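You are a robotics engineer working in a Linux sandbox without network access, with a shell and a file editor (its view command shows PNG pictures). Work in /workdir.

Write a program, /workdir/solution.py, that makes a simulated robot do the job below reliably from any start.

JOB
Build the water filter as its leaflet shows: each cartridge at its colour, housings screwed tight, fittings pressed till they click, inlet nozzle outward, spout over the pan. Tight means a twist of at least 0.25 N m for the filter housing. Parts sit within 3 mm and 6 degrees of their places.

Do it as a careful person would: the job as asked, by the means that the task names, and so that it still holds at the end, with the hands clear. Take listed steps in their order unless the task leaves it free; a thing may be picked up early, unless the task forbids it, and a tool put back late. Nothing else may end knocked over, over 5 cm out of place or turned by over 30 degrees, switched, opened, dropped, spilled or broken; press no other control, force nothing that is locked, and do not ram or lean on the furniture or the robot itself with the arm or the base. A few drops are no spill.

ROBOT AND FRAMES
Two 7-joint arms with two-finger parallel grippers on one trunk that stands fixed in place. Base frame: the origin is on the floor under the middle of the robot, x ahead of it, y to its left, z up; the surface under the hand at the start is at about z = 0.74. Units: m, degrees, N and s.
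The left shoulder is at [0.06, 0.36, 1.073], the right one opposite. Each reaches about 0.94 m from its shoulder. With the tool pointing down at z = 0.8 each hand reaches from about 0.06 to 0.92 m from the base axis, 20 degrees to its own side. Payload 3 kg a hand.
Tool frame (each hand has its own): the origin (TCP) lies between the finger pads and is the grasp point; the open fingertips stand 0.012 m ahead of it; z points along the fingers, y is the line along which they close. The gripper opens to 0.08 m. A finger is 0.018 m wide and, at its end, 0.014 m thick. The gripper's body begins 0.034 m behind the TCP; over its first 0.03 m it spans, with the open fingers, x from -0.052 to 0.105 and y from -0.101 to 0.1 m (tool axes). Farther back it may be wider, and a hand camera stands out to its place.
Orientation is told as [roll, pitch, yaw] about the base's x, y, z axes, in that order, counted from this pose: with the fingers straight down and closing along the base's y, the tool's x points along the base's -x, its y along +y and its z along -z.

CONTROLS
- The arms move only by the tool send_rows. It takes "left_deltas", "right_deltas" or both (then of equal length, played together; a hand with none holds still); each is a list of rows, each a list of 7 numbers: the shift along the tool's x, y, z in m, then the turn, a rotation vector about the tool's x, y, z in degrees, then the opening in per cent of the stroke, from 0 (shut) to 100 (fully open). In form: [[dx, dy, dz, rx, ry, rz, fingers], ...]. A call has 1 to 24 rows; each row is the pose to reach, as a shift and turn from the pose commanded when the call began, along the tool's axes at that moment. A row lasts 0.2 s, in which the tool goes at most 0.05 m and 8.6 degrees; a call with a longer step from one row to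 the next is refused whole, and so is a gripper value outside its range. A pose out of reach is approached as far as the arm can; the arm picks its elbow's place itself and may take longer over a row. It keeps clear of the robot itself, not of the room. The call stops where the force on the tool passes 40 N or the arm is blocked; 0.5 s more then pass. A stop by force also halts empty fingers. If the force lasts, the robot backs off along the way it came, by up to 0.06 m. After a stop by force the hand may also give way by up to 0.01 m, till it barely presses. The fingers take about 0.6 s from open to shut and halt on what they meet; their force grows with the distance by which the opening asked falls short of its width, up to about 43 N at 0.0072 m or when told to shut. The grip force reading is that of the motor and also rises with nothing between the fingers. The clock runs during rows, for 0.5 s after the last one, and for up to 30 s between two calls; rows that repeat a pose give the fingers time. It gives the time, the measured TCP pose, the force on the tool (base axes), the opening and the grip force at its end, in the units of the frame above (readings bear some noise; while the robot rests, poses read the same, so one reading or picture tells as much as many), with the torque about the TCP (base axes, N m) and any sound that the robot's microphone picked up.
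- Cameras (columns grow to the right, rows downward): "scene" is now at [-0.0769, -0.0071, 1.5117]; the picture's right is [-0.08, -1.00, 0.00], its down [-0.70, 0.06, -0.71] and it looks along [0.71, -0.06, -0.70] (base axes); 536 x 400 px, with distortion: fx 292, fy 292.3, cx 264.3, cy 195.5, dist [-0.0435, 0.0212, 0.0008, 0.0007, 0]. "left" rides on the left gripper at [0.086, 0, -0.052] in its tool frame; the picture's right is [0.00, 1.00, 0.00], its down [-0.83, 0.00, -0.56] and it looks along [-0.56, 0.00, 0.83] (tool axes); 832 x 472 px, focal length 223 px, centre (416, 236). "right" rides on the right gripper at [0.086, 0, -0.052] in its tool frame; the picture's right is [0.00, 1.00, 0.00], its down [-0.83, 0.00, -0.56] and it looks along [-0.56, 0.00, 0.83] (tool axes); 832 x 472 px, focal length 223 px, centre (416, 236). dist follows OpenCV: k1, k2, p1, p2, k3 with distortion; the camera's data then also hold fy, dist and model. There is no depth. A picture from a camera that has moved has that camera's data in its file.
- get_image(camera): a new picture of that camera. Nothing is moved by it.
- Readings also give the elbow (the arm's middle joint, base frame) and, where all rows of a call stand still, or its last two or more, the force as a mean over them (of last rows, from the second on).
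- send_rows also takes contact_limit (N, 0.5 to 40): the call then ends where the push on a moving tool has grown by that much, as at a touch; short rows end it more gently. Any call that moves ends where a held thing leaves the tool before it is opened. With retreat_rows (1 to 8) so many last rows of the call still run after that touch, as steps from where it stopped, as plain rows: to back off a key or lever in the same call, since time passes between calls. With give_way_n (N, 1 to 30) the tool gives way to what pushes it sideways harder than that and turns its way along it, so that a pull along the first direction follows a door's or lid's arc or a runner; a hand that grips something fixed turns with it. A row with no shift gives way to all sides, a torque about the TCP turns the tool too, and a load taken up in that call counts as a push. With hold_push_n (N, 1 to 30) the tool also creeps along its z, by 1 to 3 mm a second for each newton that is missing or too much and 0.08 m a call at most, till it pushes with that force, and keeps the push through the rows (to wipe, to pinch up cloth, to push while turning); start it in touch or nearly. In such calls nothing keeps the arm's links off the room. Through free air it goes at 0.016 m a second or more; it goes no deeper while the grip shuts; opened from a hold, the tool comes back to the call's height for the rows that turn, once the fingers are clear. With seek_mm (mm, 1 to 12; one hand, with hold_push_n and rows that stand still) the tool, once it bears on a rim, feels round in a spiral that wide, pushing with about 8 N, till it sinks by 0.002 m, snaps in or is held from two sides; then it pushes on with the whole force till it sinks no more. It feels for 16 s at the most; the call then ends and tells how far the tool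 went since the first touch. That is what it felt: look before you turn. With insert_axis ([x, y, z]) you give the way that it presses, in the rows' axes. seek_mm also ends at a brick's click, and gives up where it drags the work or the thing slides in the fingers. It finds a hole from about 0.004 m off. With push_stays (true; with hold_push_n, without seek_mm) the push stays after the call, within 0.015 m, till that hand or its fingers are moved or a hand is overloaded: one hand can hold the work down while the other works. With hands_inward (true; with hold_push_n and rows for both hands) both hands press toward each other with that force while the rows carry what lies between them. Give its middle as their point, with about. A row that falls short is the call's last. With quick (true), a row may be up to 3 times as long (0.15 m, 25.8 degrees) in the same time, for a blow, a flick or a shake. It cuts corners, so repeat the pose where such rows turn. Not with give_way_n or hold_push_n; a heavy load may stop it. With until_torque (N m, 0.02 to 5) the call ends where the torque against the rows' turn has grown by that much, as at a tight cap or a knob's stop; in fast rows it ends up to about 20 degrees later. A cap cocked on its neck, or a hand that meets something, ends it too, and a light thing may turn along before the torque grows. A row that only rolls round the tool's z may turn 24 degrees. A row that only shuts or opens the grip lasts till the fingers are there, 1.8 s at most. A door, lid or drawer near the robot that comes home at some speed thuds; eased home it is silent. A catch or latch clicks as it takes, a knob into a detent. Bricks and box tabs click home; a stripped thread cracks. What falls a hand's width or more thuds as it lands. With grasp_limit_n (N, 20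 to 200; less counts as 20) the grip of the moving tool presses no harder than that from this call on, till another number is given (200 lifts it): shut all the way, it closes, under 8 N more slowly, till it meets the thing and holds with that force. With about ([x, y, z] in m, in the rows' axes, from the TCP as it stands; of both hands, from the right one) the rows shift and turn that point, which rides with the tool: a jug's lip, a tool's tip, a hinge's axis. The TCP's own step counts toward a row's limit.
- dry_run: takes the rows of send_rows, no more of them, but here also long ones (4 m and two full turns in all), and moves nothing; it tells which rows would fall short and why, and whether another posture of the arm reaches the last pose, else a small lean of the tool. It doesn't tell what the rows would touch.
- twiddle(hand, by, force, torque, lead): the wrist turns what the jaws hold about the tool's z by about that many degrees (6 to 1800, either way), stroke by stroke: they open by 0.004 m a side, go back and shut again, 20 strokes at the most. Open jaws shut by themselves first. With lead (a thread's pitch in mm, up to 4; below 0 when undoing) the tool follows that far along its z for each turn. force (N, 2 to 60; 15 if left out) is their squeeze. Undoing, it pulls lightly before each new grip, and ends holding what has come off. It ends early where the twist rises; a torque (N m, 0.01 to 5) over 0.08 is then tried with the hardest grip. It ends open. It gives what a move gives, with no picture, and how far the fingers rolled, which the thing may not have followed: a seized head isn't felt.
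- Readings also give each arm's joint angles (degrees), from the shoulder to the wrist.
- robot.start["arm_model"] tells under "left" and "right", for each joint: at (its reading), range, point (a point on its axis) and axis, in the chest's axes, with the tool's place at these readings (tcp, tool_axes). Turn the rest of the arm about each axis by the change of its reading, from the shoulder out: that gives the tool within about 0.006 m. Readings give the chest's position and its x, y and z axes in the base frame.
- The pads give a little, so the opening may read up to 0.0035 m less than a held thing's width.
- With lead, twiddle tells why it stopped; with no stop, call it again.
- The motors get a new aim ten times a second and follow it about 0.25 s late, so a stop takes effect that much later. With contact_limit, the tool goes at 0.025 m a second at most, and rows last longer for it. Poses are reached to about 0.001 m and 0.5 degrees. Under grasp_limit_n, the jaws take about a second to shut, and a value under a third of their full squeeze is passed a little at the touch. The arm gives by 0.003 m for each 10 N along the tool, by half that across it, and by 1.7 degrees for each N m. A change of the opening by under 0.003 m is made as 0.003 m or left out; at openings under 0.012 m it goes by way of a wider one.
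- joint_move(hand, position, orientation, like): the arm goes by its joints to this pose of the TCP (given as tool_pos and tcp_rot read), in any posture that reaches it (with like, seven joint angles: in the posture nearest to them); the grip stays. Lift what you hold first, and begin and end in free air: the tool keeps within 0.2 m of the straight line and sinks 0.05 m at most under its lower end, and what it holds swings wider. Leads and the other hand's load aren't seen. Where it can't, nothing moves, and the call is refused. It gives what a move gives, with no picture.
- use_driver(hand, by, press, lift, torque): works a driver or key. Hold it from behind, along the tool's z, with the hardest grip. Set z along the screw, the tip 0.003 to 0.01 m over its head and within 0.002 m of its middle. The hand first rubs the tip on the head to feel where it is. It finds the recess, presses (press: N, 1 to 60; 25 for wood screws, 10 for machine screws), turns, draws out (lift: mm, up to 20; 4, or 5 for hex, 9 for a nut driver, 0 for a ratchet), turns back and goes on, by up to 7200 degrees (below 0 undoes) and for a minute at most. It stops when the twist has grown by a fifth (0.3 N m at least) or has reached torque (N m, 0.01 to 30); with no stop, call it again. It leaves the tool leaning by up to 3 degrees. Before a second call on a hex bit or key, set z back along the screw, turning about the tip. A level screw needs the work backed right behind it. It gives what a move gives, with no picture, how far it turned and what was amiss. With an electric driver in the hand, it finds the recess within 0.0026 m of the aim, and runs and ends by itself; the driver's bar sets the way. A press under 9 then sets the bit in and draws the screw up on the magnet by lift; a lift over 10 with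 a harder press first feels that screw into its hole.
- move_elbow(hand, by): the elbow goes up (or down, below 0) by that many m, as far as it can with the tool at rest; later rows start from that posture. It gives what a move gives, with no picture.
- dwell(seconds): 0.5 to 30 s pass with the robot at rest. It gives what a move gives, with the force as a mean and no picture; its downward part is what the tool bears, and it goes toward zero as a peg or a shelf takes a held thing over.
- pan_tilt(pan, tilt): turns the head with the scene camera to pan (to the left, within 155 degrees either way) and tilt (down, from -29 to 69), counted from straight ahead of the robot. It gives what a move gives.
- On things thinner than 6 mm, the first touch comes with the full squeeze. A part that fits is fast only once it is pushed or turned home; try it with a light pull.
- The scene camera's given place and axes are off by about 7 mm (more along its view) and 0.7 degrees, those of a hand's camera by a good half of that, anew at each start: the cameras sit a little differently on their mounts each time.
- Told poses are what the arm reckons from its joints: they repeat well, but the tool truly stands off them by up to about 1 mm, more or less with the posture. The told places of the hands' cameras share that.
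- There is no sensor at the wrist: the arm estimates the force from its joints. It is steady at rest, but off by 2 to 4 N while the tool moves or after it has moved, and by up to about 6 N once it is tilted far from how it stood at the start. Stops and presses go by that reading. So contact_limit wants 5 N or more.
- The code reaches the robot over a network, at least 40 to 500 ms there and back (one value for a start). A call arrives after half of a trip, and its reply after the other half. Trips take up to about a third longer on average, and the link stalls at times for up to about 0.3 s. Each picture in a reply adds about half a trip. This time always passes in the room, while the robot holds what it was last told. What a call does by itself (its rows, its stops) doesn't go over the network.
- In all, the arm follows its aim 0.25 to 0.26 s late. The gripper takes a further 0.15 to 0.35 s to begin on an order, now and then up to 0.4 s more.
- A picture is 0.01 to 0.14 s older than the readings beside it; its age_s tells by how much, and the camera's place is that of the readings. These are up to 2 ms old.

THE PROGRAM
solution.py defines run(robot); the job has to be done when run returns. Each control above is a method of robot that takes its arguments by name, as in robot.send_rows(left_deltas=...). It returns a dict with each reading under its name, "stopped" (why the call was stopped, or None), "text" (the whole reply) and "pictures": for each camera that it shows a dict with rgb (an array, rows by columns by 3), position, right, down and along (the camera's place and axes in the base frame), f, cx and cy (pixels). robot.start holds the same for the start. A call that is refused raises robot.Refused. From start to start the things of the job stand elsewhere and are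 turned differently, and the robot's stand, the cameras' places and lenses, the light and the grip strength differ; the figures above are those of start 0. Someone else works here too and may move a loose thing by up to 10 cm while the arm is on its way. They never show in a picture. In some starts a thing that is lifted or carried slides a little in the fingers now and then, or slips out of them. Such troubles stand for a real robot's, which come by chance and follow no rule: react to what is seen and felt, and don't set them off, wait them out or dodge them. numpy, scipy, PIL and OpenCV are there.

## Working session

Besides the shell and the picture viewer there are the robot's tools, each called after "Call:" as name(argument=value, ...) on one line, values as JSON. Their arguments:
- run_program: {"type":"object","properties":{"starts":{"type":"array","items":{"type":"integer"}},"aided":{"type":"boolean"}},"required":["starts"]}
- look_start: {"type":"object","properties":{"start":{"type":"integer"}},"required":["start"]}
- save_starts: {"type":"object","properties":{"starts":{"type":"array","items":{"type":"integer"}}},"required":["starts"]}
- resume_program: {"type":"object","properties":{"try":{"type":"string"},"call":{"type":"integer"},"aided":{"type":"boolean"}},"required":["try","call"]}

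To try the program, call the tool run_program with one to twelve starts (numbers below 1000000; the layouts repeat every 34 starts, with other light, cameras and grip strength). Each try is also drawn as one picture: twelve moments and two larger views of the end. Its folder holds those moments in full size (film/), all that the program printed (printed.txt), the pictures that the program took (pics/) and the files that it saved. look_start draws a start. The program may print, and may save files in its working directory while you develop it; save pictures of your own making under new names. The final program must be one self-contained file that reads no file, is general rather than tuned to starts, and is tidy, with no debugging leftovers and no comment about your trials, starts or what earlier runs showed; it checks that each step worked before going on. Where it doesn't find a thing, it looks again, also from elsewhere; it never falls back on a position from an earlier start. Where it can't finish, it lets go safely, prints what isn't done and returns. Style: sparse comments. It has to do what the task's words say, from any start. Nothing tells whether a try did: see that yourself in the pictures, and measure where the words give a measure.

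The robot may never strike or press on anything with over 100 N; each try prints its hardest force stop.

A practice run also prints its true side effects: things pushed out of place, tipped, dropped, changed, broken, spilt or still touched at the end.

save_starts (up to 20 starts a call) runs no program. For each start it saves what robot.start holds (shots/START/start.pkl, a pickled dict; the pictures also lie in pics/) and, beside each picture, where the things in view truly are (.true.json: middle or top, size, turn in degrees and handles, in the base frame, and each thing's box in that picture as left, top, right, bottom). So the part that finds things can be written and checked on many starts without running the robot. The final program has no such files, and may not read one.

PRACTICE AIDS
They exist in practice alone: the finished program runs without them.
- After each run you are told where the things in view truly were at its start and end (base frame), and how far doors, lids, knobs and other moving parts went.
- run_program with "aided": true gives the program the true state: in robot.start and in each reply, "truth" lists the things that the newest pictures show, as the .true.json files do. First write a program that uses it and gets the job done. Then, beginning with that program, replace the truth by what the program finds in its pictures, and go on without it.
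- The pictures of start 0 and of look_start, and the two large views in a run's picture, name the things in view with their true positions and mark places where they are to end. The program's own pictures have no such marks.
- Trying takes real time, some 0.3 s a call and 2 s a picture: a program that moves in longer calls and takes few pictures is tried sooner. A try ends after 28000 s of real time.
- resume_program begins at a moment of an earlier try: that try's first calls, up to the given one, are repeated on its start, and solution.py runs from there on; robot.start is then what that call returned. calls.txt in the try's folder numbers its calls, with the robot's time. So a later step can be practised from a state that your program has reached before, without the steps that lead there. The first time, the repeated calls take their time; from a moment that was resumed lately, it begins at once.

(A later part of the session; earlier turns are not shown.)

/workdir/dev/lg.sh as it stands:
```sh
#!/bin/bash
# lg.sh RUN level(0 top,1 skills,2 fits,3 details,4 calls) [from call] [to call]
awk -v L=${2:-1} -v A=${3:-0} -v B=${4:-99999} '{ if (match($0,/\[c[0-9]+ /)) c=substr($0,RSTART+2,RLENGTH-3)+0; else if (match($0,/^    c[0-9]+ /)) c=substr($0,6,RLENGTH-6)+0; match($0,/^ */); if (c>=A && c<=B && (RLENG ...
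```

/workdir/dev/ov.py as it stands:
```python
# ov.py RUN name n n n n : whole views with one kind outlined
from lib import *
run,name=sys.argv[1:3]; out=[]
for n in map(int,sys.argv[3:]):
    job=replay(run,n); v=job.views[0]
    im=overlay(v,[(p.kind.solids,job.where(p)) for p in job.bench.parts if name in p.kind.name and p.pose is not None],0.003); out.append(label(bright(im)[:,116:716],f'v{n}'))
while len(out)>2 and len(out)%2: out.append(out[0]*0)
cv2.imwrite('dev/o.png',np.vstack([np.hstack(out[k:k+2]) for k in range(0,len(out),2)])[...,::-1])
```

```bash
cd /workdir; cat src/d_arm.py
```

```text
# The arms.

DOWN = frame(np.diag([-1.0, 1.0, -1.0]))
EASY = np.radians([0, 20, 0, 100, 0, 60, -45])
REST = np.array([0.3, 0.36, 1.15])
PALM_CLOUD = Cloud(PALM, 0.01)
PALM_CORNERS = PALM_CLOUD.points[np.unique((PALM_CLOUD.points @ DIRECTIONS[::4].T).argmax(0))]
FINGER_CLOUD = Cloud(fingers(0)[4:], 0.004)


class Trouble(Exception):
    """A step didn't go as it should."""


class Refusal(Trouble):
    """The robot wouldn't take a call."""


def hand_clearance(poses, gaps, obstacles, cap=0.02):
    """Room round the hand at each pose; its body counts as 2 mm thicker than it is."""
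    room = PALM_CLOUD.clearance(poses, obstacles, cap + 0.002) - 0.002
    free = room > min(cap, 0) - 0.002
    out = np.broadcast_to(shift(np.multiply.outer(gaps, Y / 2)), poses.shape)[free]
    sides = np.array([poses[free] @ out, poses[free] @ turn(Z, 180) @ out])
    room[free] = np.minimum(room[free], FINGER_CLOUD.clearance(sides, obstacles, cap).reshape(2, -1).min(0))
    return room


class Arm:
    """One arm. Its anchor turns the poses it tells into the frame of the filter's base, and its datum is that anchor as calibrated.

    Its mount is the camera's pose on the tool.
    """

    def __init__(self, robot, side):
        self.robot, self.side, self.sign = robot, side, 1 if side == 'left' else -1
        model, picture = robot.start['arm_model'][side], robot.start['pictures'][side]
        chest = frame(np.array(robot.start['chest axes']).T, robot.start['chest position'])
        self.zero, self.limits = np.radians(model['at']), np.radians(model['range']).T
        self.limits[0, 3] = np.radians(30)
        self.pivots, self.axes = apply(chest, model['point']), unit(np.array(model['axis']) @ chest[:3, :3].T)
        self.tool = chest @ frame(np.array(model['tool_axes']).T, model['tcp'])
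        self.read(robot.start)
        u, _, v = np.linalg.svd(np.c_[picture['right'], picture['down'], picture['along']])
        self.anchor = self.datum = SAME
        self.mount, self.balance = inverse(self.told) @ frame(u @ v, picture['position']), np.ones(3)
        self.aim, self.opening, self.load, self.width, self.clicks = self.told, self.gap, None, 0.0, 0

    @property
    def pose(self):
        return self.anchor @ self.told

    def read(self, reply):
        get = lambda name: np.array(reply[f'{self.side}_{name}'])
        self.told = frame(Rotation.from_euler('xyz', get('tcp_rot'), degrees=True).as_matrix(), get('tool_pos')) @ DOWN
        self.gap, self.q = float(get('finger_gap')), np.radians(get('joint angles'))
        self.stopped, self.text = reply['stopped'], reply['text']

    def chain(self, q):
        """Tool poses, and each joint's pivot and axis, for rows of joint angles."""
        T, pivots, axes = self.anchor, [], []
        for pivot, axis, change in zip(self.pivots, self.axes, (q - self.zero).T):
            K = np.cross(np.eye(3), axis)
            R = np.eye(3) + np.sin(change)[:, None, None] * K + (1 - np.cos(change))[:, None, None] * (K @ K)
            T = T @ frame(R, pivot - R @ pivot)
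            pivots.append(T[:, :3, :3] @ pivot + place(T))
            axes.append(T[:, :3, :3] @ axis)
        return T @ self.tool, np.stack(pivots, 1), np.stack(axes, 1)

    def strain(self, q, easy=EASY):
        """How awkward postures are, and the slope of that."""
        weight = np.array([0.15, 0.1, 0.4, 0.1, 0.1, 0.1, 0.02])
        over = q - np.clip(q, self.limits[0] + 0.45, self.limits[1] - 0.45)
        return (weight * (q - easy) ** 2 + 6 * over ** 2).sum(-1), 2 * weight * (q - easy) + 12 * over

    def converge(self, goals, q, easy=None):
        """Joint angles for the goals, going on from q and drawn toward an easy posture; NaN where there are none."""
        q, free = np.array(np.broadcast_to(q, (len(goals), 7))), np.ones(7)
        limits = np.minimum(q, self.limits[0] + 0.1), np.maximum(q, self.limits[1] - 0.1)
        for k in range(15 if easy is None else 40):
            tool, pivots, axes = self.chain(q)
            error = np.c_[place(goals) - place(tool), 0.3 * rotvec(goals @ inverse(tool))]
            J = np.concatenate([np.cross(axes, place(tool)[:, None] - pivots), 0.3 * axes], 2) * free[..., None]
            pull = -0.25 * self.strain(q, easy)[1] if k < 30 and easy is not None else 0 * q
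            rest = error - (pull[:, None] @ J)[:, 0]
            step = pull + (J @ np.linalg.solve(J.swapaxes(1, 2) @ J + 2e-4 * np.eye(6), rest[..., None]))[..., 0]
            wanted = q + step / np.maximum(1, abs(step).max(1, keepdims=True) / 0.35)
            q = np.clip(wanted, *limits)
            free = q == wanted
        return np.where(norm(error)[:, None] < 0.001, q, np.nan)

    def balls(self, q):
        """Middles and radii of balls that cover the forearm and the wrist."""
        _, pivots, axes = self.chain(q)
        wrist, (forearm, across, down) = pivots[:, 5], -self.sign * axes[:, 4:].swapaxes(0, 1)
        wrist = wrist + across * ((pivots[:, 6] - wrist) * across).sum(1, keepdims=True)
        head = pivots[:, 6] + down * ((wrist - pivots[:, 6]) * down).sum(1, keepdims=True)
        balls = [(pivots[:, 3], 0.11), *[(head + down * t, 0.047) for t in (-0.04, 0, 0.03)], ((head + wrist) / 2, 0.052),
                 *[(wrist + across * t, 0.054) for t in (-0.015, 0.02, 0.055, 0.085)],
                 *[(wrist - forearm * t + across * side, r) for t, side, r in
                   ((0.05, 0.083, 0.05), (0.1, 0.075, 0.048), (0.15, 0.055, 0.05), (0.2, 0.015, 0.064), (0.25, 0, 0.064), (0.31, 0, 0.07))]]
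        return np.stack([middle for middle, _ in balls], 1), np.array([radius for _, radius in balls])

    def link_clearance(self, q, obstacles):
        middles, radii = self.balls(q)
        return (distance(obstacles, middles) - radii).min(1)

    def elbow_room(self, q):
        """How far the hand and the forearm keep from the upright column in which the other arm is parked."""
        middles, radii = self.balls(q)
        middles = np.concatenate([middles, place(self.chain(q)[0] @ shift(0, 0, -0.08))[:, None]], 1)
        return (norm((middles - apply(self.anchor, REST * (1, -self.sign, 1)))[..., :2]) - np.r_[radii, 0.11]).min(1) - 0.16

    def postures(self, goals, obstacles):
        """The easiest posture for each goal and its cost, which is infinite where there is none."""
        seeds = np.radians([[0, 20, 0, 100, j5, 60, j7] for j5, j7 in ((0, -45), (60, -160), (-60, 70), (60, 70), (-60, -160))])
        best, least, left = np.zeros((len(goals), 7)), np.full(len(goals), np.inf), np.arange(len(goals))
        for elbow in (0, -1, 1):
            easy = EASY + np.eye(7)[2] * elbow
            q = self.converge(np.repeat(goals[left], len(seeds), 0), np.tile(seeds, (len(left), 1)), easy)
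            found, q = np.isfinite(q[:, 0]), np.nan_to_num(q)
            room = np.minimum(self.link_clearance(q, obstacles), self.elbow_room(q))
            cost = np.where(found & (room > 0.003), self.strain(q)[0] + np.clip(1 - room / 0.02, 0, 1), np.inf)
            k = cost.reshape(len(left), -1).argmin(1) + np.arange(len(left)) * len(seeds)
            best[left], least[left] = q[k], cost[k]
            left = left[np.isinf(cost[k]) & found.reshape(len(left), -1).any(1)]
            if not len(left):
                break
        return best, least + self.crossing(goals)

    def spare_reach(self, goals):
        """How much farther the wrist could go than each goal needs at the least."""
        tool, pivots, _ = (x[0] for x in self.chain((self.limits[0] + 0.1)[None]))
        wrist, shoulder = apply(inverse(tool), pivots[5]), apply(inverse(goals), pivots[:1])[:, 0]
        return norm(pivots[5] - pivots[0]) - np.hypot(norm(shoulder[:, :2]) - norm(wrist[:2]), shoulder[:, 2] - wrist[2])

    def crossing(self, goals):
        """The cost of reaching across the chest."""
        x, y, _ = place(inverse(self.anchor) @ goals).T
        return 4 * (np.maximum(-self.sign * y - 0.05, 0) / 0.15 * np.clip((0.62 - x) / 0.2, 0, 1)) ** 2

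    def clearance(self, poses, obstacles, cap=0.02):
        room = hand_clearance(poses, max(self.gap, self.opening), obstacles, cap)
        if self.load:
            room = np.minimum(room, self.load.kind.cloud.clearance(poses @ self.load.pose, obstacles, cap))
        return room

    def call(self, control, aim=None, **arguments):
        """Use a control and keep track of the commanded pose, of clicks and of the load; True if the arm got there."""
        try:
            self.read(getattr(self.robot, control)(**arguments))
        except self.robot.Refused as refusal:
            raise Refusal(f'{control} was refused: {refusal}')
        arrived = not self.stopped and 'out of reach' not in self.text
        self.aim = aim if arrived and aim is not None else self.told
        heard = ' '.join(line for line in self.text.splitlines() if line.startswith('heard'))
        self.clicks += heard.count('snap') + heard.count('click') - heard.count('pop')
        if self.load and ('left the tool' in (self.stopped or '') or self.gap < self.width / 2):
            self.let_go().lose()
            raise Trouble('the part slipped out of the fingers')
        return arrived

    def hold(self, part, pose):
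        self.load, self.width, part.pose, part.held = part, self.gap, pose, True

    def let_go(self):
        part, self.load = self.load, None
        part.pose, part.held = self.pose @ part.pose, False
        return part

    def slide(self, goal, step=0.02, **options):
        """Go straight to the goal, by that far a row; True if nothing stopped the arm."""
        start, goal = self.aim, inverse(self.anchor) @ goal
        n = int(max(norm(place(goal) - place(start)) / step, norm(rotvec(goal @ inverse(start))) / 0.1)) + 1
        for poses in np.array_split(between(start, goal, np.arange(1, n + 1) / n), (n + 23) // 24):
            steps = inverse(self.aim) @ poses
            rows = np.c_[place(steps), np.degrees(rotvec(steps)), np.full(len(steps), min(100, self.opening / 0.0008))]
            if not self.call('send_rows', poses[-1], **{self.side + '_deltas': rows.tolist()}, **options):
                return False
        return True

    def glide(self, goal, obstacles):
        """Go straight to the goal: briskly in free air, and feeling for a touch where room is short."""
        poses = between(self.pose, goal, np.linspace(0, 1, int(norm(place(goal) - place(self.pose)) / 0.004) + 2))
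        tight = ndimage.maximum_filter1d(self.clearance(poses, obstacles, 0.006) < 0.005, 3)[1:]
        for k in np.flatnonzero(np.r_[tight[1:] != tight[:-1], True]):
            if not self.slide(poses[k + 1], **({'step': 0.003, 'contact_limit': 9} if tight[k] else {})):
                raise Trouble(f'the arm was stopped on its way: {self.stopped}')

    def lower(self, goal, force):
        """Go down toward the goal, and past it, till the push reaches the force; how far above the goal that is."""
        end = lifted(goal, -0.005 - force * 0.00035)
        self.slide(end, max(0.0008, norm(place(end) - place(self.anchor @ self.aim)) / 23.5), contact_limit=force)
        return self.pose[2, 3] - goal[2, 3]

    def grip(self, opening):
        self.opening = opening
        self.slide(self.anchor @ self.aim)

    def look(self):
        self.call('dwell', self.aim, seconds=0.5)
        return View(self, self.robot.get_image(camera=self.side)['pictures'][self.side])

    def way_out(self, pose, obstacles):
        """The way up from a pose that has the most room, per unit of height, and how high it stays free."""
        rises = np.arange(0, 0.3, 0.008)
        ways = np.array([Z, Z - X * 0.4, Z - X, Z + Y * 0.5, Z - Y * 0.5, Z - X * 0.7 + Y, Z - X * 0.7 - Y, Z + X * 0.4])
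        rooms = []
        for way in ways:
            rooms.append(self.clearance(shift(np.outer(rises, way)) @ pose, obstacles, 0.008))
            if rooms[-1].min() >= min(0.006, rooms[-1][0] - 0.001):
                return way, np.inf
        k = np.argmax([room[1:].min() for room in rooms])
        tight = rooms[k] < min(0.0005, rooms[k][0] - 0.001)
        return ways[k], pose[2, 3] + rises[tight][0] - 0.008 if tight.any() else np.inf

    def route(self, goal, q, obstacles, least):
        """Poses and postures that lead to the goal through free air, above the least height but no higher than need be.

        The first and the last leg are straight; the joints turn evenly in those between.
        """
        ends, postures = np.array([self.pose, goal]), np.array([self.q, q])
        ways, ceilings = (np.array(x) for x in zip(*[self.way_out(end, obstacles) for end in ends]))
        tight = min(0.008, self.link_clearance(postures, obstacles).min() - 0.005)
        heights = sorted([0, *np.arange(0.8, 1.07, 0.02), 1.1, 1.15], key=lambda height: (height < least, abs(height - least)))
        for back, height in [(0, h) for h in heights] + list(itertools.product((0.1, 0.2, 0.3), (0.96, 1.02, 1.08, 1.15))):
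            raised = shift(ways * np.maximum(np.minimum(height, ceilings) - ends[:, 2, 3], 0)[:, None]) @ ends
            over = self.converge(raised, postures)
            if np.isnan(over).any():
                raised = shift(-0.4 * np.maximum(raised[:, 2, 3] - ends[:, 2, 3], 0)[:, None] * X) @ raised
                over = self.converge(raised, postures)
                legs = np.vstack([between(a, b, np.linspace(0.1, 1, 20)) for a, b in zip(ends, raised)])
                if np.isnan(over).any() or self.clearance(legs, obstacles).min() < 0.004:
                    continue
            drawn = self.converge(shift(-np.clip(raised[:, 0, 3] + 0.2, 0, back)[:, None] * X) @ raised, over)
            stops = np.array([over[0], *drawn[np.isfinite(drawn[:, 0]) & (back > 0)], over[1]])
            path = np.vstack([np.linspace(a, b, int(abs(b - a).max() / 0.025) + 2) for a, b in zip(stops, stops[1:])])
            poses = self.chain(path)[0]
            near = norm(place(poses)[:, None] - place(raised)) + 0.1 * norm(rotvec(poses[:, None] @ inverse(raised)))
            if self.link_clearance(path, obstacles).min() > tight and \
                    (self.clearance(poses, obstacles) >= np.minimum(0.004 + 0.3 * near.min(1), 0.014)).all():
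                return raised, stops
        return None, None

    def rise(self, obstacles, height=0.93):
        way, ceiling = self.way_out(self.pose, obstacles)
        if min(height, ceiling) > self.pose[2, 3] + 0.002:
            self.glide(shift(way * (min(height, ceiling) - self.pose[2, 3])) @ self.pose, obstacles)

    def escape(self, obstacles):
        """Rise; where that seems to be barred or is stopped, feel for a way up. Then draw away from the other arm."""
        with contextlib.suppress(Trouble):
            self.rise(obstacles)
        for way in (Z, unit(Z - self.pose[:3, 2]), unit(Z - X), Z):
            if self.pose[2, 3] < 0.9:
                self.slide(shift(way * min(0.92 - self.pose[2, 3], 0.2)) @ self.pose, 0.005, contact_limit=7)
        if self.elbow_room(self.q[None])[0] < 0.02:
            self.glide(shift(0, 0.12 * self.sign, 0) @ self.pose, obstacles)

    def fly(self, goal, q, obstacles, least=0.0):
        """Go to the place from which a straight leg leads down to the goal; False if there is no way."""
        for height in (least, 0.98, 1.1):
            raised, stops = self.route(goal, q, obstacles, height)
            if raised is None:
                break
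            with contextlib.suppress(Refusal):
                self.follow(raised, stops, obstacles)
                return True
        return False

    def follow(self, raised, stops, obstacles):
        if norm(place(raised[0]) - place(self.pose)) > 0.002:
            self.glide(raised[0], obstacles)
        path = [p for a, b in zip(stops, stops[1:]) if abs(b - a).max() > 0.02
                for p in np.linspace(a, b, int(abs(b - a).max() / 1.2) + 2)[1:]] or stops[-1:]
        for pose, like in zip([*self.chain(np.array(path))[0][:-1], raised[1]], path):
            told = inverse(self.anchor) @ pose
            orientation = Rotation.from_matrix((told @ DOWN)[:3, :3]).as_euler('xyz', degrees=True)
            if not self.call('joint_move', told, hand=self.side, position=place(told).tolist(),
                             orientation=orientation.tolist(), like=np.degrees(like).tolist()):
                raise Trouble(f'the arm was stopped on its way: {self.stopped}')

    def reach(self, goals, costs, obstacles, height=0.0):
        """Go to that height above the cheapest of the goals that the arm can get to; which one that is."""
        ranked = np.argsort(costs)[:min(480, np.isfinite(costs).sum())]
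        for order in (ranked[k:k + 60] for k in range(0, len(ranked), 60)):
            q, strain = self.postures(goals[order], obstacles)
            q = self.converge(lifted(goals[order], height), q)
            totals = np.nan_to_num(costs[order] + 0.5 * strain + 0.1 * abs(q - self.q).max(1), nan=np.inf, posinf=np.inf)
            for k in np.argsort(totals)[:min(3, np.isfinite(totals).sum())]:
                goal = lifted(goals[order[k]], height)
                if self.fly(goal, q[k], obstacles):
                    if norm(place(goal) - place(self.pose)) > 0.002:
                        self.glide(goal, obstacles)
                    return order[k]
        raise Trouble('the place is out of reach')

    def solids(self):
        """The arm, roughly, as an obstacle for the other one."""
        pivots = self.chain(self.q[None])[1][0] * 1e3
        joints = [pivots[0], pivots[3], pivots[5], pivots[6]]
        return moved(self.pose, PALM + fingers(self.gap)) + [rod(a, b, 150, 'any') for a, b in zip(joints, joints[1:])]
```

```bash
cd /workdir; cat src/g_eyes.py src/e_bench.py
```

```text
# Looking about with both arms. A survey pose is the tool's place in mm, its yaw and its pitch.

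SURVEY = {'left': [(-44, 51, 935, 0, 9), (23, 126, 969, -60, 0), (50, 301, 958, 0, 14), (128, 294, 939, -170, 34), (128, 81, 909, 180, 34)],
          'right': [(-64, -52, 935, 0, 9), (-17, -147, 970, 60, 0), (-58, -281, 923, 0, 19), (118, -325, 950, 170, 34), (148, -122, 960, 180, 35)]}
OUTSKIRTS = {'left': [(0, 470, 930, 0, 25), (-200, 400, 930, 30, 30), (-210, 200, 920, 0, 30), (-150, 30, 920, -60, 30)],
             'right': [(-170, -480, 930, 0, 25), (-200, -330, 930, -30, 30), (-210, -170, 920, 0, 30), (-150, -30, 920, 60, 30)]}


class Lookout:
    """Keeps track of the bench. One arm works at a time while the other is parked."""

    def __init__(self, robot):
        self.arms, self.bench = [Arm(robot, side) for side in ('left', 'right')], Bench()
        self.arm = self.arms[1]

    def obstacles(self, *without):
        return self.bench.known(*without) + [solid for arm in self.arms if arm is not self.arm for solid in arm.solids()]

    def park(self):
        rests = self.arm.anchor @ shift(REST * (1, self.arm.sign, 1) + np.outer((0, 0.05, 0.1), X)) @ DOWN
        self.arm.rise(self.obstacles())
        self.arm.reach(rests, np.arange(3), self.obstacles() + self.bench.unsure())

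    def use(self, arm):
        if arm is not self.arm:
            self.park()
            self.arm = arm
        return arm

    def handy(self, point):
        return min(self.arms, key=lambda arm: max(0.76, norm(apply(arm.anchor, arm.pivots[0]) - point)) + 0.01 * (arm is not self.arm))

    def tour(self, arm, stops):
        views = []
        self.use(arm).rise(self.obstacles())
        arm.grip(0.08)
        for *at, yaw, pitch in stops[arm.side]:
            obstacles = self.obstacles() + self.bench.unsure()
            tools = lifted(shift(np.array(at) / 1e3) @ turn(Z, yaw) @ turn(Y, pitch) @ DOWN, np.arange(4) * 0.025)
            try:
                arm.reach(tools, np.where(arm.clearance(tools, obstacles) > 0.012, np.arange(4), np.inf), obstacles)
                views.append(arm.look())
            except Trouble:
                arm.rise(self.obstacles())
        return views

    def begin(self, robot):
        """Find the base, calibrate both cameras on it and take stock."""
        base, match = find_base([View(arm, robot.start['pictures'][arm.side]) for arm in self.arms])
        for back in (0.1, -0.05) if match < 0.6 else ():
            for arm in self.arms:
                arm.slide(shift(0.55 - back, 0.22 * arm.sign, 1.1) @ DOWN)
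            base, match = max(find_base([arm.look() for arm in self.arms]), (base, match), key=lambda found: found[1])
        if match < 0.4:
            raise Trouble("the filter's base isn't to be seen")
        for arm in self.arms:
            arm.anchor = inverse(base)
        views = []
        for arm in self.arms:
            for _ in range(3):
                own = self.tour(arm, SURVEY)
                if len(own) > 2 and calibrate(arm, own) > 0.5:
                    break
            views += own
        self.bench.take_stock(views)
        if self.bench.missing():
            self.bench.take_stock(views + [view for arm in self.arms[::-1] for view in self.tour(arm, OUTSKIRTS)])

    def survey(self):
        return [view for arm in self.arms for stops in (SURVEY, OUTSKIRTS) for view in self.tour(arm, stops)]

    def observe(self, centre, size, count, views=(), *without):
        """Views of a place from several sides, beginning with the given ones."""
        arm, views = self.use(self.handy(centre)), list(views)
        obstacles = self.obstacles() + self.bench.unsure()
        while len(views) < count:
            eyes = [place(view.pose) for view in views]
            arm.reach(*viewpoints(arm, centre, size, self.bench.known(*without), obstacles, eyes), obstacles)
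            views.append(arm.look())
        return views

    def register(self, views, point):
        """Correct the working arm's anchor for the place it is at by the marks in view; or both for good, if the base has slid."""
        arm, cover = self.arm, self.bench.known()[len(FIXED):] + SLAB + MOUNTS
        cover += moved(arm.pose, arm.load.solids()) if arm.load else []
        arm.anchor = arm.datum
        pairs = [(Window(view, cover, np.array([0.04, 0, 0.78]), 0.2), MARKS) for view in views if view.arm is arm]
        pairs = [pair for pair in pairs if not pair[0].empty]
        if pairs:
            cameras = inverse(np.array([window.pose for window, _ in pairs]))
            slid = lambda x: shift(x[:3]) @ about(point, spin(x[3:]))
            level = lambda x: inverse(slid(x * (1, 1, 0, 0, 0, 1)))
            fit = lambda size, reaches: align(pairs, lambda x: cameras @ slid(x), (size, size, 0.001, 0.003, 0.003, 2.5 * size), reaches)
            x, edges = fit(0.001, (3, 2.5, 2, 1.5))
            if edges.sum() < 0.6 * len(edges):
                x, edges = max((x, edges), fit(0.0015, (4.5, 3, 2.5, 2, 1.5)), key=lambda found: found[1].sum())
            if edges.sum() < 0.6 * len(edges):
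                far, more = fit(0.008, (10, 8, 6, 4, 3, 2, 1.5))
                if more.sum() > max(100, (max(edges.mean(), 0.45) + 0.12) * len(more)):
                    for each in self.arms:
                        each.anchor = each.datum = level(far) @ each.datum
                    return
            if edges.sum() > max(30, 0.4 * len(edges)):
                arm.anchor = level(x) @ arm.datum

    def locate(self, part, views, resting):
        """Fit a part afresh near where it should be; False if it isn't to be seen there."""
        search = Search(part.kind, views, self.bench.known(part), place(part.pose), 0.02)
        size = min(0.005, part.kind.radius / 4)
        starts = nudge(part.pose, RANDOM.normal(0, 1, (400, 6)) * np.repeat([size, size / part.kind.radius], 3))
        found = search.best(starts, [part.pose], part.trust)
        fit = found and (search.rested(found) if resting else found)
        if not found or all(f.quality < 0.4 and f.edges < 0.55 for f in (found, fit)):
            return False
        part.settle(found, part.kind.nearest(fit.pose, part.pose))
        return True

    def study(self, part, views=(), resting=True):
        """Look at a part from four sides with an open mind; it goes missing if it isn't there."""
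        part.trust = 0.0
        self.arm.rise(self.obstacles())
        with contextlib.suppress(Trouble):
            views = self.observe(place(part.pose), part.kind.radius, 4, views, part)
            if self.locate(part, views, resting):
                part.studied = views[1:]
                return
        self.arm.escape(self.obstacles())
        part.lose()
        raise Trouble(f"the {part.kind.name} isn't where it was")

    def check(self, part, resting=False):
        """See where a part has come to be: from where the hand is and from another side, or else from all sides."""
        views = [self.arm.look()]
        with contextlib.suppress(Trouble):
            views = self.observe(place(part.pose), part.kind.radius, 2, views, part)
            if not resting:
                self.register(views, place(part.pose))
            if self.locate(part, views, resting):
                return
        self.study(part, views[1:], resting)

    def bearing(self, seat, part):
        """See by how many degrees a part that is home is turned in its seat."""
        views = self.observe(place(seat.pose), part.kind.radius, 2, [], part)
        self.register(views, place(seat.pose))
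        search = Search(part.kind, views, self.bench.known(part), place(seat.pose), 0.01)
        fits = [search.refine(seat.pose @ turn(Z, yaw), (5e-4, 5e-4, 5e-4, 0.005, 0.005, 0.1)) for yaw in range(-40, 41, 5)]
        best = max(fits, key=lambda found: found.edges + found.fill / 2)
        if best.edges < 0.25:
            self.study(part, views, False)
            raise Trouble(f"the {part.kind.name} isn't to be seen in its seat")
        part.pose = best.pose
        return np.degrees(rotvec(best.pose @ inverse(seat.pose))[2])

    def audit(self, views, parts):
        """Make sure that these parts are still where they were."""
        gone = []
        for part in parts:
            search = Search(part.kind, views, self.bench.known(part), place(part.pose), 0.01)
            found = search.refine(part.pose, reaches=(3, 2, 1.5)) if search.windows else None
            if found and found.seen > 0.6 * len(search.windows) and found.edges < 0.25 and found.fill < 0.05:
                gone.append(part)
        for part in gone:
            part.lose()
        if gone:
            raise Trouble('things have been moved')

    def inspect(self, *rivals):
        """Fit the held part in the fingers. One view hardly tells depth, so the likely ways for it to move come first."""
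        arm, part, view = self.arm, self.arm.load, self.arm.look()
        prior, (_, closing, ahead) = arm.pose @ part.pose, arm.pose[:3, :3].T
        search = Search(part.kind, [view], self.bench.known(), place(prior), 0.03, loose=False)
        if not search.windows:
            return view
        across, down = np.cross(unit(place(prior) - place(view.pose)), closing), closing * closing[2] - Z
        guesses = [(across * mm, 0.012 * mm * mm) for mm in (0, 1.5, -1.5, 3, -3)]
        guesses += [(way * mm, doubt) for way, doubt in ((down, 0.1), (ahead, 0.16)) for mm in (3, 6, 9, 13, 17)]
        guesses = [(shift(step / 1e3) @ prior, doubt) for step, doubt in guesses]
        guesses += [(arm.pose @ pose, 0.1) for pose in rivals if mismatch(part.kind, pose, part.pose)[1] > 5]
        found = [search.refine(pose, (5e-4, 3e-4, 5e-4, 0.008, 0.012, 0.008), arm.pose) for pose, _ in guesses]
        # The spout mirrors what is round it, so its colours and edges count for little.
        weights = (0.6, 0) if part.kind is SPOUT else (1.5, 0.5)
        best = found[np.argmax([np.dot(weights, (f.edges, f.fill)) - doubt for f, (_, doubt) in zip(found, guesses)])]
        if best.edges < (0.45 if part.kind is SPOUT else 0.58):
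            doubt = lambda poses: 0.5 * norm(rotvec(poses @ inverse(prior))) + 15 * norm(place(poses) - place(prior))
            steps = RANDOM.normal(0, 1, (1500, 6)) * (0.003, 0.0003, 0.004, 0.06, 0.3, 0.1)
            trials = arm.pose @ shift(steps[:, :3]) @ spin(steps[:, 3:]) @ part.pose
            for trial in (prior, *trials[np.argsort(doubt(trials) - search.merit(trials))[:5]]):
                other = search.refine(trial, (0.001, 4e-4, 0.001, 0.03, 0.06, 0.04), arm.pose)
                if other.edges - doubt(other.pose) > best.edges - doubt(best.pose) + 0.06 and other.fill > best.fill - 0.1:
                    best = other
        if best.edges > 0.28:
            part.pose = inverse(arm.pose) @ best.pose
        elif best.fill < 0.3 and best.seen > 0.3:
            raise Trouble(f"the {part.kind.name} isn't to be seen in the fingers")
        return view

    def confirm(self, part):
        """Whether a part that seems to be found bears a close look; if not, that place counts as vacant."""
        with contextlib.suppress(Trouble):
            self.study(part)
            return True
        self.bench.vacant.append(Solid(part.last, [0.012] * 3, ''))
        part.last = None
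        return False

    def search(self, part):
        """Look for a missing part: round where it was, then over the whole bench, then closely from place to place."""
        places, self.bench.vacant = [] if part.last is None else [place(part.last)[:2]], []
        for at in places + [None, *itertools.product((0.16, 0.02), (-0.32, -0.16, 0, 0.16, 0.32))]:
            views = self.survey() if at is None else self.observe(np.array([min(at[0], 0.17), at[1], 0.77]), 0.08, 3)
            for least in (0.58, 0.52, 0.46):
                missing = self.bench.missing(part.kind)
                self.bench.sweep(part.kind, views, BENCH if at is None else [(middle - 0.17, middle + 0.17) for middle in at], 4, least)
                if any([self.confirm(p) for p in missing if p.pose is not None]):
                    return


# What is on the bench, and finding it.

LARGE = [CARTRIDGES[2], HOUSING, CARTRIDGES[1], CARTRIDGES[0], SPOUT]
SMALL = [RING, COLLAR, PAN, KNOB, LINK, GRID, ELBOW, SIEVE, VALVE, STOPPER]
BENCH = (-0.36, 0.24), (-0.56, 0.6)


class Part:
    """One part: its pose is None while it is missing, and counts from the tool while it is held.

    last is where it went missing, failed the tool poses with which it couldn't be taken, stage how it was last set down,
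    trust how sure its way of lying is, studied the views of it from all sides, if it hasn't been touched since, pushes how
    often it was pressed or screwed in its seat, fast whether it was felt or heard to be home, and seat where it is fitted.
    """

    def __init__(self, kind):
        self.kind, self.failed, self.studied, self.pushes, self.trust = kind, [], [], 0, 0.0
        self.held = self.fast = False
        self.pose = self.last = self.stage = self.seat = None

    def settle(self, found, pose):
        self.pose, self.trust = pose, min(found.lead, 0.3)

    def solids(self):
        return moved(self.pose, self.kind.solids)

    def lose(self):
        self.last, self.pose, self.stage, self.seat, self.studied = self.pose, None, None, None, []


class Bench:
    def __init__(self):
        self.parts = [Part(kind) for kind in LARGE + SMALL for _ in range({HOUSING: 3, RING: 3, LINK: 2}.get(kind, 1))]
        self.vacant = []

    def placed(self, *without):
        return [p for p in self.parts if p.pose is not None and not p.held and p not in without]

    def loose(self, *without):
        return [p for p in self.placed(*without) if not p.seat]

    def known(self, *without):
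        return FIXED + [solid for p in self.placed(*without) for solid in p.solids()]

    def unsure(self):
        """Where the tall parts that are missing may be."""
        solids = moved(SPOUT.homes[0], SPOUT.solids) if self.missing(SPOUT) else []
        for last in (p.last for p in self.missing() if p.kind in LARGE):
            anywhere = block((-380, 240), (-440, 640), (740, 875), 'any')
            solids.append(anywhere if last is None else post(740, 875, 300, 'any', at=place(last)[:2] * 1e3))
        return solids

    def missing(self, kind=None):
        return [p for p in self.parts if p.pose is None and kind in (None, p.kind)]

    def taken(self, point):
        """Whether a point lies in or right at a known part, its hollows included, or where a close look has shown nothing."""
        parts = self.known()[len(FIXED):]
        return distance(ROOM[1:] + self.vacant + [Solid(s.pose, s.half, '', s.is_round) for s in parts], point) < 0.002

    def sweep(self, kind, views, area, tries, least):
        """Look for the missing parts of one kind: on their stands, and wherever their colour shows in the area."""
        grid = lattice(*area, (0.744, 0.79 + min(kind.radius, 0.07)), 0.004)
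        for home in kind.homes:
            if self.missing(kind) and not self.taken(apply(home, kind.points[0])):
                search = Search(kind, views, self.known(), place(home), 0.01)
                found = search.best([], [home])
                if found and found.edges > 0.38 and found.seen > 0.5 and mismatch(kind, home, found.pose)[0] < 0.006:
                    self.missing(kind)[0].settle(found, search.rested(found).pose)
        if not self.missing(kind):
            return
        for spot in hot_spots([Window(view, self.known()) for view in views], kind.key, grid, 40):
            if self.missing(kind) and tries >= 0 and not self.taken(spot):
                search = Search(kind, views, self.known(), spot, kind.radius)
                found = search.best(search.around(spot))
                if not found or found.edges < 0.22:
                    continue
                afloat = kind.cloud.clearance(found.pose, self.known(*self.loose()))[0] > 0.007
                if found.quality > least + 0.2 * afloat and not self.taken(place(found.pose)):
                    self.missing(kind)[0].settle(found, search.rested(found).pose)
                else:
                    tries -= 1

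    def take_stock(self, views):
        for kinds, tries, least in ((LARGE, 1, 0.55), (LARGE, 2, 0.48), (SMALL, 2, 0.6), (SMALL, 3, 0.54), (LARGE + SMALL, 6, 0.46)):
            for kind in kinds:
                if self.missing(kind):
                    self.sweep(kind, views, BENCH, tries, least)
```

```bash
cd /workdir; W=330 dev/lg.sh 033_start109 4 330 384 | grep -v 'dwell\|joint' | head -60; grep -h 'passed its limit' runs/033_start*/log.txt runs/032*/log.txt runs/031*/log.txt | cut -c1-260
```

```text
    c330 529.6 l send_ {'contact_limit': 6} p=(-55.3 -27.7 822.7) F=[0.0, 1.0, -2.0] gap=14.5 
  INHAND v44 (-8.8 0.0 9.1) d [-0.1  0.  -0.1] r [-0.   0.1 -0. ] #0 q 0.00 e 0.60 f -0.60 s 0.9 lead 1.00
   register [-0.5 -0.3] -0.1 n 1311 e 0.78
    c333 532.0 l send_  p=(-54.6 -27.4 819.5) F=[1.0, 1.0, -2.0] gap=14.5 
    c334 537.0 l send_ {'contact_limit': 6} p=(-54.6 -27.7 804.7) F=[1.0, 2.0, -2.0] gap=14.5 ! ['stopped in row 22 (left hand): touch']
   lower 6 N -> -0.9 clicks 2 xy [ 0.6 -0.1]
    c335 539.9 l send_ {'contact_limit': 20} p=(-54.3 -27.8 804.4) F=[-0.0, 2.0, 0.0] gap=14.5 ! ['stopped in row 12 (left hand): touch']
   lower 20 N -> -1.2 clicks 2 xy [ 0.9 -0.2]
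    c336 543.6 l send_ {'contact_limit': 27} p=(-54.3 -27.9 804.3) F=[-2.0, 4.0, 4.0] gap=14.5 ! ['stopped in row 16 (left hand): touch']
   lower 27 N -> -1.3 clicks 2 xy [ 0.9 -0.3]
    c337 548.2 l send_ {'contact_limit': 34} p=(-54.1 -27.9 803.2) F=[-4.0, 3.0, 3.0] gap=14.5 ! ['stopped in row 20 (left hand): the force on the tool passed its limit at 42 N (the readings are from after the stop)']
   lower 34 N -> -2.4 clicks 2 xy [ 1.1 -0.3]
    c338 549.8 l send_  p=(-54.2 -27.9 803.3) F=[0.0, 1.0, -3.0] gap=40.7 ! ['heard: snap']
    c339 551.7 l send_ {'contact_limit': 9} p=(-53.6 -28.0 818.0) F=[1.0, 1.0, -3.0] gap=40.7 
    c340 552.7 l send_  p=(-54.0 -27.8 847.6) F=[1.0, 1.0, -4.0] gap=40.7 
    c343 555.8 l send_  p=(-53.7 -27.8 879.5) F=[1.0, 1.0, -4.0] gap=40.7 
    c346 560.7 l send_  p=(-31.0 -122.9 815.3) F=[0.0, 0.0, 1.0] gap=40.7 
   register [-0.2 -0.6] -0.8 n 2468 e 0.75
  LOCATE v[45, 46] flush stopper (-48.8 -24.1 792.4) -> (-49.4 -24.2 795.2) tilt 4 turn 3.3 q 0.69 e 0.65 f 0.16 s 2.4 lead 0.90
== flush stopper (-50.0 -24.0 794.7) [c348 t561.8 r805 u139]
 PRESS flush stopper [c348 t561.8 r805 u139]
    c349 563.8 l send_  p=(-30.7 -122.2 859.4) F=[1.0, -0.0, -0.0] gap=40.7 
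    c350 565.0 l send_  p=(-30.6 -122.2 859.4) F=[1.0, -0.0, -0.0] gap=0.0 
   register [-0.1 -0.3] -1.2 n 1579 e 0.72
    c354 570.4 l send_  p=(-50.0 -24.9 831.5) F=[0.0, 0.0, 0.0] gap=0.0 
    c355 571.6 l send_ {'contact_limit': 9} p=(-50.0 -24.0 823.8) F=[0.0, 0.0, -0.0] gap=0.0 
    c356 572.4 l send_  p=(-49.9 -24.0 823.8) F=[1.0, 0.0, -0.0] gap=0.0 
    c357 576.4 l send_ {'contact_limit': 20} p=(-49.5 -24.2 820.3) F=[-1.0, 2.0, 1.0] gap=0.0 ! ['stopped in row 17 (left hand): touch']
   lower 20 N -> 1.3 clicks 3 xy [ 0.5 -0.2]
    c358 580.5 l send_ {'contact_limit': 27} p=(-49.1 -24.6 820.3) F=[0.0, 1.0, 3.0] gap=0.0 ! ['stopped in row 17 (left hand): touch']
   lower 27 N -> 1.3 clicks 3 xy [ 0.9 -0.6]
    c359 585.3 l send_ {'contact_limit': 34} p=(-47.8 -24.2 820.3) F=[-0.0, 0.0, 4.0] gap=0.0 ! ['stopped in row 21 (left hand): touch']
   lower 34 N -> 1.3 clicks 3 xy [ 2.2 -0.2]
    c360 586.1 l send_  p=(-47.7 -24.1 820.3) F=[0.0, 1.0, 4.0] gap=0.0 
    c361 587.1 l send_  p=(-50.8 -24.1 848.2) F=[1.0, 0.0, -1.0] gap=0.0 
   register [-0.  -0.3] -0.3 n 2847 e 0.73
  LOCATE v[48, 49] flush stopper (-49.4 -24.2 795.2) -> (-49.6 -24.1 794.9) tilt 0 turn 4.0 q 0.71 e 0.61 f 0.45 s 2.4 lead 0.98
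== flush stopper (-50.0 -24.0 794.7) [c366 t591.3 r830 u141]
 PRESS flush stopper [c366 t591.3 r830 u141]
    c367 593.5 l send_  p=(-32.1 -123.4 858.9) F=[2.0, 0.0, -1.0] gap=0.0 
    c368 594.3 l send_  p=(-32.1 -123.5 858.7) F=[2.0, 0.0, -1.0] gap=0.0 
   register [ 0.2 -0.2] -0.9 n 1549 e 0.72
    c372 598.2 l send_  p=(-50.0 -23.9 830.8) F=[0.0, 0.0, 0.0] gap=0.0 
    c373 599.4 l send_ {'contact_limit': 9} p=(-50.2 -24.1 823.2) F=[1.0, 0.0, 0.0] gap=0.0 
    c374 600.2 l send_  p=(-50.2 -24.1 823.3) F=[1.0, 0.0, 0.0] gap=0.0 
    c375 604.0 l send_ {'contact_limit': 20} p=(-49.6 -24.0 820.4) F=[0.0, 2.0, 2.0] gap=0.0 ! ['stopped in row 16 (left hand): touch']
   lower 20 N -> 1.4 clicks 3 xy [0.4 0. ]
    c376 608.4 l send_ {'contact_limit': 27} p=(-49.0 -24.7 820.1) F=[0.0, 0.0, 2.0] gap=0.0 ! ['stopped in row 19 (left hand): touch']
   lower 27 N -> 1.1 clicks 3 xy [ 1.  -0.7]
    c377 613.2 l send_ {'contact_limit': 34} p=(-50.1 -23.9 820.4) F=[-0.0, 1.0, 3.0] gap=0.0 ! ['stopped in row 21 (left hand): touch']
   lower 34 N -> 1.4 clicks 3 xy [-0.1  0.1]
    c378 614.0 l send_  p=(-50.2 -23.9 820.4) F=[2.0, 1.0, 4.0] gap=0.0 
    c379 615.0 l send_  p=(-50.8 -23.5 848.3) F=[0.0, 0.0, -1.0] gap=0.0 
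   register [ 0.3 -0.6] -0.8 n 2843 e 0.70
  LOCATE v[51, 52] flush stopper (-49.6 -24.1 794.9) -> (-50.1 -23.9 794.7) tilt 4 turn 3.6 q 0.72 e 0.63 f 0.36 s 2.4 lead 0.82
== flush stopper (-50.0 -24.0 794.7) [c384 t619.1 r855 u142]
  plan direct flush stopper (-50.1 -23.9 794.7) tilt 4  0.8 r w16+16 lean 4 22.2s
 TAKE direct flush stopper 0.8 r w16+16 lean 4 tcp (0.0 0.0 11.7) [c384 t619.1 r878 u149]
    c292 474.2 r send_ {'contact_limit': 20} p=(-55.2 -29.1 805.3) F=[1.0, -1.0, -1.0] gap=14.8 ! ['heard: snap', 'stopped in row 13 (right hand): the force on the tool passed its limit at 40 N (the readings are from after the stop)']
    c337 548.2 l send_ {'contact_limit': 34} p=(-54.1 -27.9 803.2) F=[-4.0, 3.0, 3.0] gap=14.5 ! ['stopped in row 20 (left hand): the force on the tool passed its limit at 42 N (the readings are from after the stop)']
    c657 1179.7 l send_ {'contact_limit': 10} p=(39.9 124.6 801.6) F=[-1.0, 0.0, 2.0] gap=45.7 ! ['stopped in row 7 (left hand): the force on the tool passed its limit at 40 N (the readings are from after the stop)']
    c308 569.3 r send_ {'contact_limit': 27} p=(-56.5 -24.8 805.1) F=[2.0, 1.0, 2.0] gap=15.0 ! ['heard: snap', 'stopped in row 13 (right hand): the force on the tool passed its limit at 40 N (the readings are from after the stop)']
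```

```bash
cd /workdir; W=130 dev/lg.sh 033_start109 4 396 493 | grep -v 'dwell\|joint\|^    c[0-9]* [0-9.]* r send_  ' | sed 's/stopped in row//; s/(right hand)//' | head -90; grep -B0 -h "pop" runs/03[0-3]*/log.txt | cut -c1-150
```

```text
    c398 646.9 r send_ {'contact_limit': 7} p=(-48.2 -24.9 807.2) F=[0.0, 0.0, -1.0] gap=31.1 
    c400 649.9 r send_ {'contact_limit': 10} p=(-48.0 -24.8 815.3) F=[-1.0, 1.0, -1.0] gap=15.0 ! ['heard: pop']
    c401 651.1 r send_ {'contact_limit': 9} p=(-47.9 -24.8 822.6) F=[0.0, 0.0, -0.0] gap=15.0 
  INHAND v55 (-0.1 -0.0 12.1) d [-2.9 -0.3  1.5] r [ 1.  -0.5  3.6] #18 q 0.78 e 0.68 f 0.87 s 1.1 lead 1.00
 INSERT flush stopper [c404 t653.2 r898 u151]
  carried to (-50.0 -24.0 794.7) tilt 0 lean 2 [c405 t654.9 r900 u151]
    c406 655.7 r send_ {'contact_limit': 6} p=(-48.7 -26.7 825.2) F=[-0.0, 1.0, 0.0] gap=15.0 
  INHAND v56 (-3.0 -0.3 13.7) d [0.  0.  0.1] r [ 0. -0.  0.] #0 q 0.70 e 0.60 f 0.86 s 1.2 lead 1.00
   register [-0.1 -0.1] 0.8 n 1739 e 0.71
    c410 661.2 r send_ {'contact_limit': 6} p=(-48.8 -26.8 816.4) F=[-0.0, -0.0, -1.0] gap=15.0 ! [' 12 
   lower 6 N -> 8.0 clicks -1 xy [-0.1 -0.4]
    c411 663.5 r send_ {'contact_limit': 12} p=(-48.5 -26.6 816.2) F=[-1.0, -0.0, 0.0] gap=14.7 ! [' 9 :
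   lower 12 N -> 7.8 clicks -1 xy [ 0.2 -0.2]
    c412 666.8 r send_ {'contact_limit': 20} p=(-48.4 -26.7 816.1) F=[-0.0, 1.0, 0.0] gap=14.7 ! [' 13 :
   lower 20 N -> 7.7 clicks -1 xy [ 0.3 -0.3]
    c415 670.6 r send_ {'contact_limit': 6} p=(-48.5 -26.5 815.9) F=[-0.0, -0.0, -0.0] gap=14.7 ! [' 8 :
   lower 6 N -> 7.5 clicks -1 xy [ 0.8 -1.2]
    c416 672.0 r send_ {'contact_limit': 12} p=(-48.3 -26.1 815.8) F=[-0.0, 0.0, -1.0] gap=14.7 ! [' 4 :
   lower 12 N -> 7.4 clicks -1 xy [ 1.  -0.8]
    c417 675.4 r send_ {'contact_limit': 20} p=(-48.2 -26.7 815.8) F=[-1.0, -1.0, 0.0] gap=15.0 ! [' 14 
   lower 20 N -> 7.4 clicks -1 xy [ 1.1 -1.4]
    c420 679.0 r send_ {'contact_limit': 6} p=(-48.7 -27.7 815.9) F=[-0.0, -0.0, -0.0] gap=15.0 ! [' 7 :
   lower 6 N -> 7.5 clicks -1 xy [-0.5 -0.2]
    c421 681.4 r send_ {'contact_limit': 12} p=(-48.7 -27.6 815.9) F=[-0.0, 0.0, -0.0] gap=15.0 ! [' 9 :
   lower 12 N -> 7.5 clicks -1 xy [-0.5 -0.1]
    c422 684.4 r send_ {'contact_limit': 20} p=(-48.7 -27.4 815.9) F=[0.0, -1.0, -1.0] gap=15.0 ! [' 12 
   lower 20 N -> 7.5 clicks -1 xy [-0.5  0.1]
    c425 688.1 r send_ {'contact_limit': 6} p=(-51.4 -27.0 815.9) F=[-1.0, 0.0, 0.0] gap=14.7 ! [' 7 : t
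   lower 6 N -> 7.5 clicks -1 xy [-1.7 -0.1]
    c426 690.7 r send_ {'contact_limit': 12} p=(-50.3 -26.7 816.0) F=[-0.0, -0.0, -1.0] gap=14.7 ! [' 10 (right hand
   lower 12 N -> 7.6 clicks -1 xy [-0.6  0.2]
    c427 694.0 r send_ {'contact_limit': 20} p=(-50.1 -27.2 816.0) F=[-1.0, 1.0, 2.0] gap=15.0 ! [' 13 :
   lower 20 N -> 7.6 clicks -1 xy [-0.4 -0.3]
    c430 698.0 r send_ {'contact_limit': 6} p=(-48.0 -25.9 815.8) F=[-1.0, -0.0, -0.0] gap=15.0 ! [' 9 :
   lower 6 N -> 7.4 clicks -1 xy [-0.2 -0. ]
    c431 700.3 r send_ {'contact_limit': 12} p=(-47.9 -25.8 815.8) F=[-1.0, 0.0, -0.0] gap=15.0 ! [' 9 :
   lower 12 N -> 7.4 clicks -1 xy [-0.1  0.1]
    c432 703.4 r send_ {'contact_limit': 20} p=(-47.9 -25.6 815.7) F=[-2.0, -1.0, 0.0] gap=15.0 ! [' 12 
   lower 20 N -> 7.3 clicks -1 xy [-0.1  0.3]
    c435 705.8 r send_ {'contact_limit': 6} p=(-48.3 -26.4 825.0) F=[0.0, 0.0, -2.0] gap=15.0 
  INHAND v57 (-3.0 -0.3 13.8) d [-0.5  0.3 -0.2] r [-1.4  2.4  0. ] #15 q 0.71 e 0.61 f 0.88 s 1.2 lead 1.00
   register [0.2 0. ] 1.3 n 1734 e 0.71
    c439 711.2 r send_ {'contact_limit': 6} p=(-47.5 -27.3 815.9) F=[-1.0, -1.0, -0.0] gap=15.0 ! [' 12 
   lower 6 N -> 7.8 clicks -1 xy [0.8 0. ]
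    c440 713.8 r send_ {'contact_limit': 12} p=(-47.7 -27.3 815.8) F=[-1.0, -0.0, -0.0] gap=15.0 ! [' 10 (right hand
   lower 12 N -> 7.7 clicks -1 xy [0.6 0. ]
    c441 717.1 r send_ {'contact_limit': 20} p=(-48.0 -27.1 815.8) F=[-2.0, -0.0, -0.0] gap=15.0 ! [' 14 (right hand
   lower 20 N -> 7.7 clicks -1 xy [0.3 0.2]
    c444 721.4 r send_ {'contact_limit': 6} p=(-47.8 -26.1 815.6) F=[-2.0, -0.0, -1.0] gap=15.0 ! [' 10 
   lower 6 N -> 7.5 clicks -1 xy [1.  0.2]
    c445 723.9 r send_ {'contact_limit': 12} p=(-48.2 -26.4 815.5) F=[-1.0, 0.0, 0.0] gap=15.0 ! [' 10 :
   lower 12 N -> 7.4 clicks -1 xy [ 0.6 -0.1]
    c446 727.3 r send_ {'contact_limit': 20} p=(-48.9 -25.8 815.5) F=[-1.0, 0.0, -0.0] gap=15.0 ! [' 14 
   lower 20 N -> 7.4 clicks -1 xy [-0.1  0.5]
    c449 731.3 r send_ {'contact_limit': 6} p=(-47.6 -28.8 815.9) F=[-1.0, 0.0, -0.0] gap=15.0 ! [' 8 : 
   lower 6 N -> 7.8 clicks -1 xy [ 0.1 -0.4]
    c450 733.7 r send_ {'contact_limit': 12} p=(-47.7 -28.9 815.8) F=[-1.0, 0.0, -1.0] gap=15.0 ! [' 9 :
   lower 12 N -> 7.7 clicks -1 xy [ 0.  -0.5]
    c451 736.7 r send_ {'contact_limit': 20} p=(-47.5 -28.7 815.8) F=[-2.0, 0.0, 0.0] gap=15.0 ! [' 12 :
   lower 20 N -> 7.7 clicks -1 xy [ 0.2 -0.3]
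    c454 740.5 r send_ {'contact_limit': 6} p=(-49.8 -27.8 815.7) F=[-1.0, 0.0, 0.0] gap=15.0 ! [' 8 : t
   lower 6 N -> 7.6 clicks -1 xy [-0.6  0. ]
    c455 742.9 r send_ {'contact_limit': 12} p=(-49.9 -27.9 815.7) F=[-1.0, 0.0, 0.0] gap=15.0 ! [' 9 : 
   lower 12 N -> 7.6 clicks -1 xy [-0.7 -0.1]
    c456 746.2 r send_ {'contact_limit': 20} p=(-49.4 -27.4 815.5) F=[-1.0, 2.0, -0.0] gap=15.0 ! [' 14 
   lower 20 N -> 7.4 clicks -1 xy [-0.2  0.4]
    c459 750.1 r send_ {'contact_limit': 6} p=(-48.2 -25.9 815.5) F=[-1.0, 0.0, -1.0] gap=15.0 ! [' 9 : 
   lower 6 N -> 7.4 clicks -1 xy [-0.9  0.9]
    c460 752.5 r send_ {'contact_limit': 12} p=(-48.1 -25.9 815.4) F=[-2.0, 0.0, -0.0] gap=15.0 ! [' 9 :
   lower 12 N -> 7.3 clicks -1 xy [-0.8  0.9]
    c461 755.6 r send_ {'contact_limit': 20} p=(-47.9 -26.6 815.6) F=[-2.0, 2.0, -1.0] gap=15.0 ! [' 13 
   lower 20 N -> 7.5 clicks -1 xy [-0.6  0.2]
    c464 759.5 r send_ {'contact_limit': 6} p=(-48.3 -25.6 815.5) F=[-1.0, -0.0, -1.0] gap=15.0 ! [' 8 :
   lower 6 N -> 7.4 clicks -1 xy [ 1.  -0.3]
    c465 762.0 r send_ {'contact_limit': 12} p=(-48.4 -25.5 815.5) F=[-1.0, -0.0, -1.0] gap=15.0 ! [' 10 (right hand
   lower 12 N -> 7.4 clicks -1 xy [ 0.9 -0.2]
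    c466 765.5 r send_ {'contact_limit': 20} p=(-49.6 -25.9 815.0) F=[-2.0, 1.0, 0.0] gap=15.0 ! [' 15 :
   lower 20 N -> 6.9 clicks -1 xy [-0.3 -0.6]
    c469 771.3 r send_ {'contact_limit': 20} p=(-50.6 -22.6 814.1) F=[-1.0, 2.0, 1.0] gap=15.0 ! [' 18 :
   lower 20 N -> 5.8 clicks -1 xy [-0.5  1.3]
    c472 776.3 r send_ {'contact_limit': 20} p=(-48.5 -27.8 815.0) F=[-2.0, 0.0, -1.0] gap=15.0 ! [' 13 
   lower 20 N -> 7.1 clicks -1 xy [ 0.1 -1.1]
    c475 782.0 r send_ {'contact_limit': 20} p=(-50.3 -22.7 813.9) F=[-0.0, 2.0, 0.0] gap=15.0 ! [' 17 :
   lower 20 N -> 5.5 clicks -1 xy [ 0.5 -0.2]
    c478 787.3 r send_ {'contact_limit': 20} p=(-48.1 -28.3 814.7) F=[-2.0, 0.0, -0.0] gap=15.0 ! [' 13 
   lower 20 N -> 7.2 clicks -1 xy [-0.2 -0.3]
    c481 793.3 r send_ {'contact_limit': 20} p=(-50.6 -22.2 813.5) F=[-1.0, 1.0, 0.0] gap=15.0 ! [' 17 :
   lower 20 N -> 5.1 clicks -1 xy [0.2 0.3]
    c482 796.9 r send_ {'contact_limit': 20} p=(-50.8 -22.8 813.4) F=[-1.0, 0.0, 1.0] gap=15.0 ! [' 15 :
   lower 20 N -> 5.0 clicks -1 xy [ 0.  -0.3]
    c509 857.4 l send_ {'until_torque': 0.6} p=(-50.0 150.1 807.8) F=[-2.0, 1.0, -2.0] gap=26.0 ! ['heard: pop']
--
    c1211 2450.6 l send_  p=(-44.5 -22.9 807.8) F=[1.0, -4.0, 2.0] gap=19.4 ! ['heard: pop']
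--
    c400 649.9 r send_ {'contact_limit': 10} p=(-48.0 -24.8 815.3) F=[-1.0, 1.0, -1.0] gap=15.0 ! ['heard: pop']
--
    c602 1223.6 l send_ {'until_torque': 0.6} p=(-49.0 149.7 807.9) F=[1.0, 3.0, 4.0] gap=26.2 ! ['heard: pop']
```

```bash
cd /workdir; dev/py dev/ov.py 033_start109 "flush stopper" 55 56 57 58
```

```text
(no output)
```

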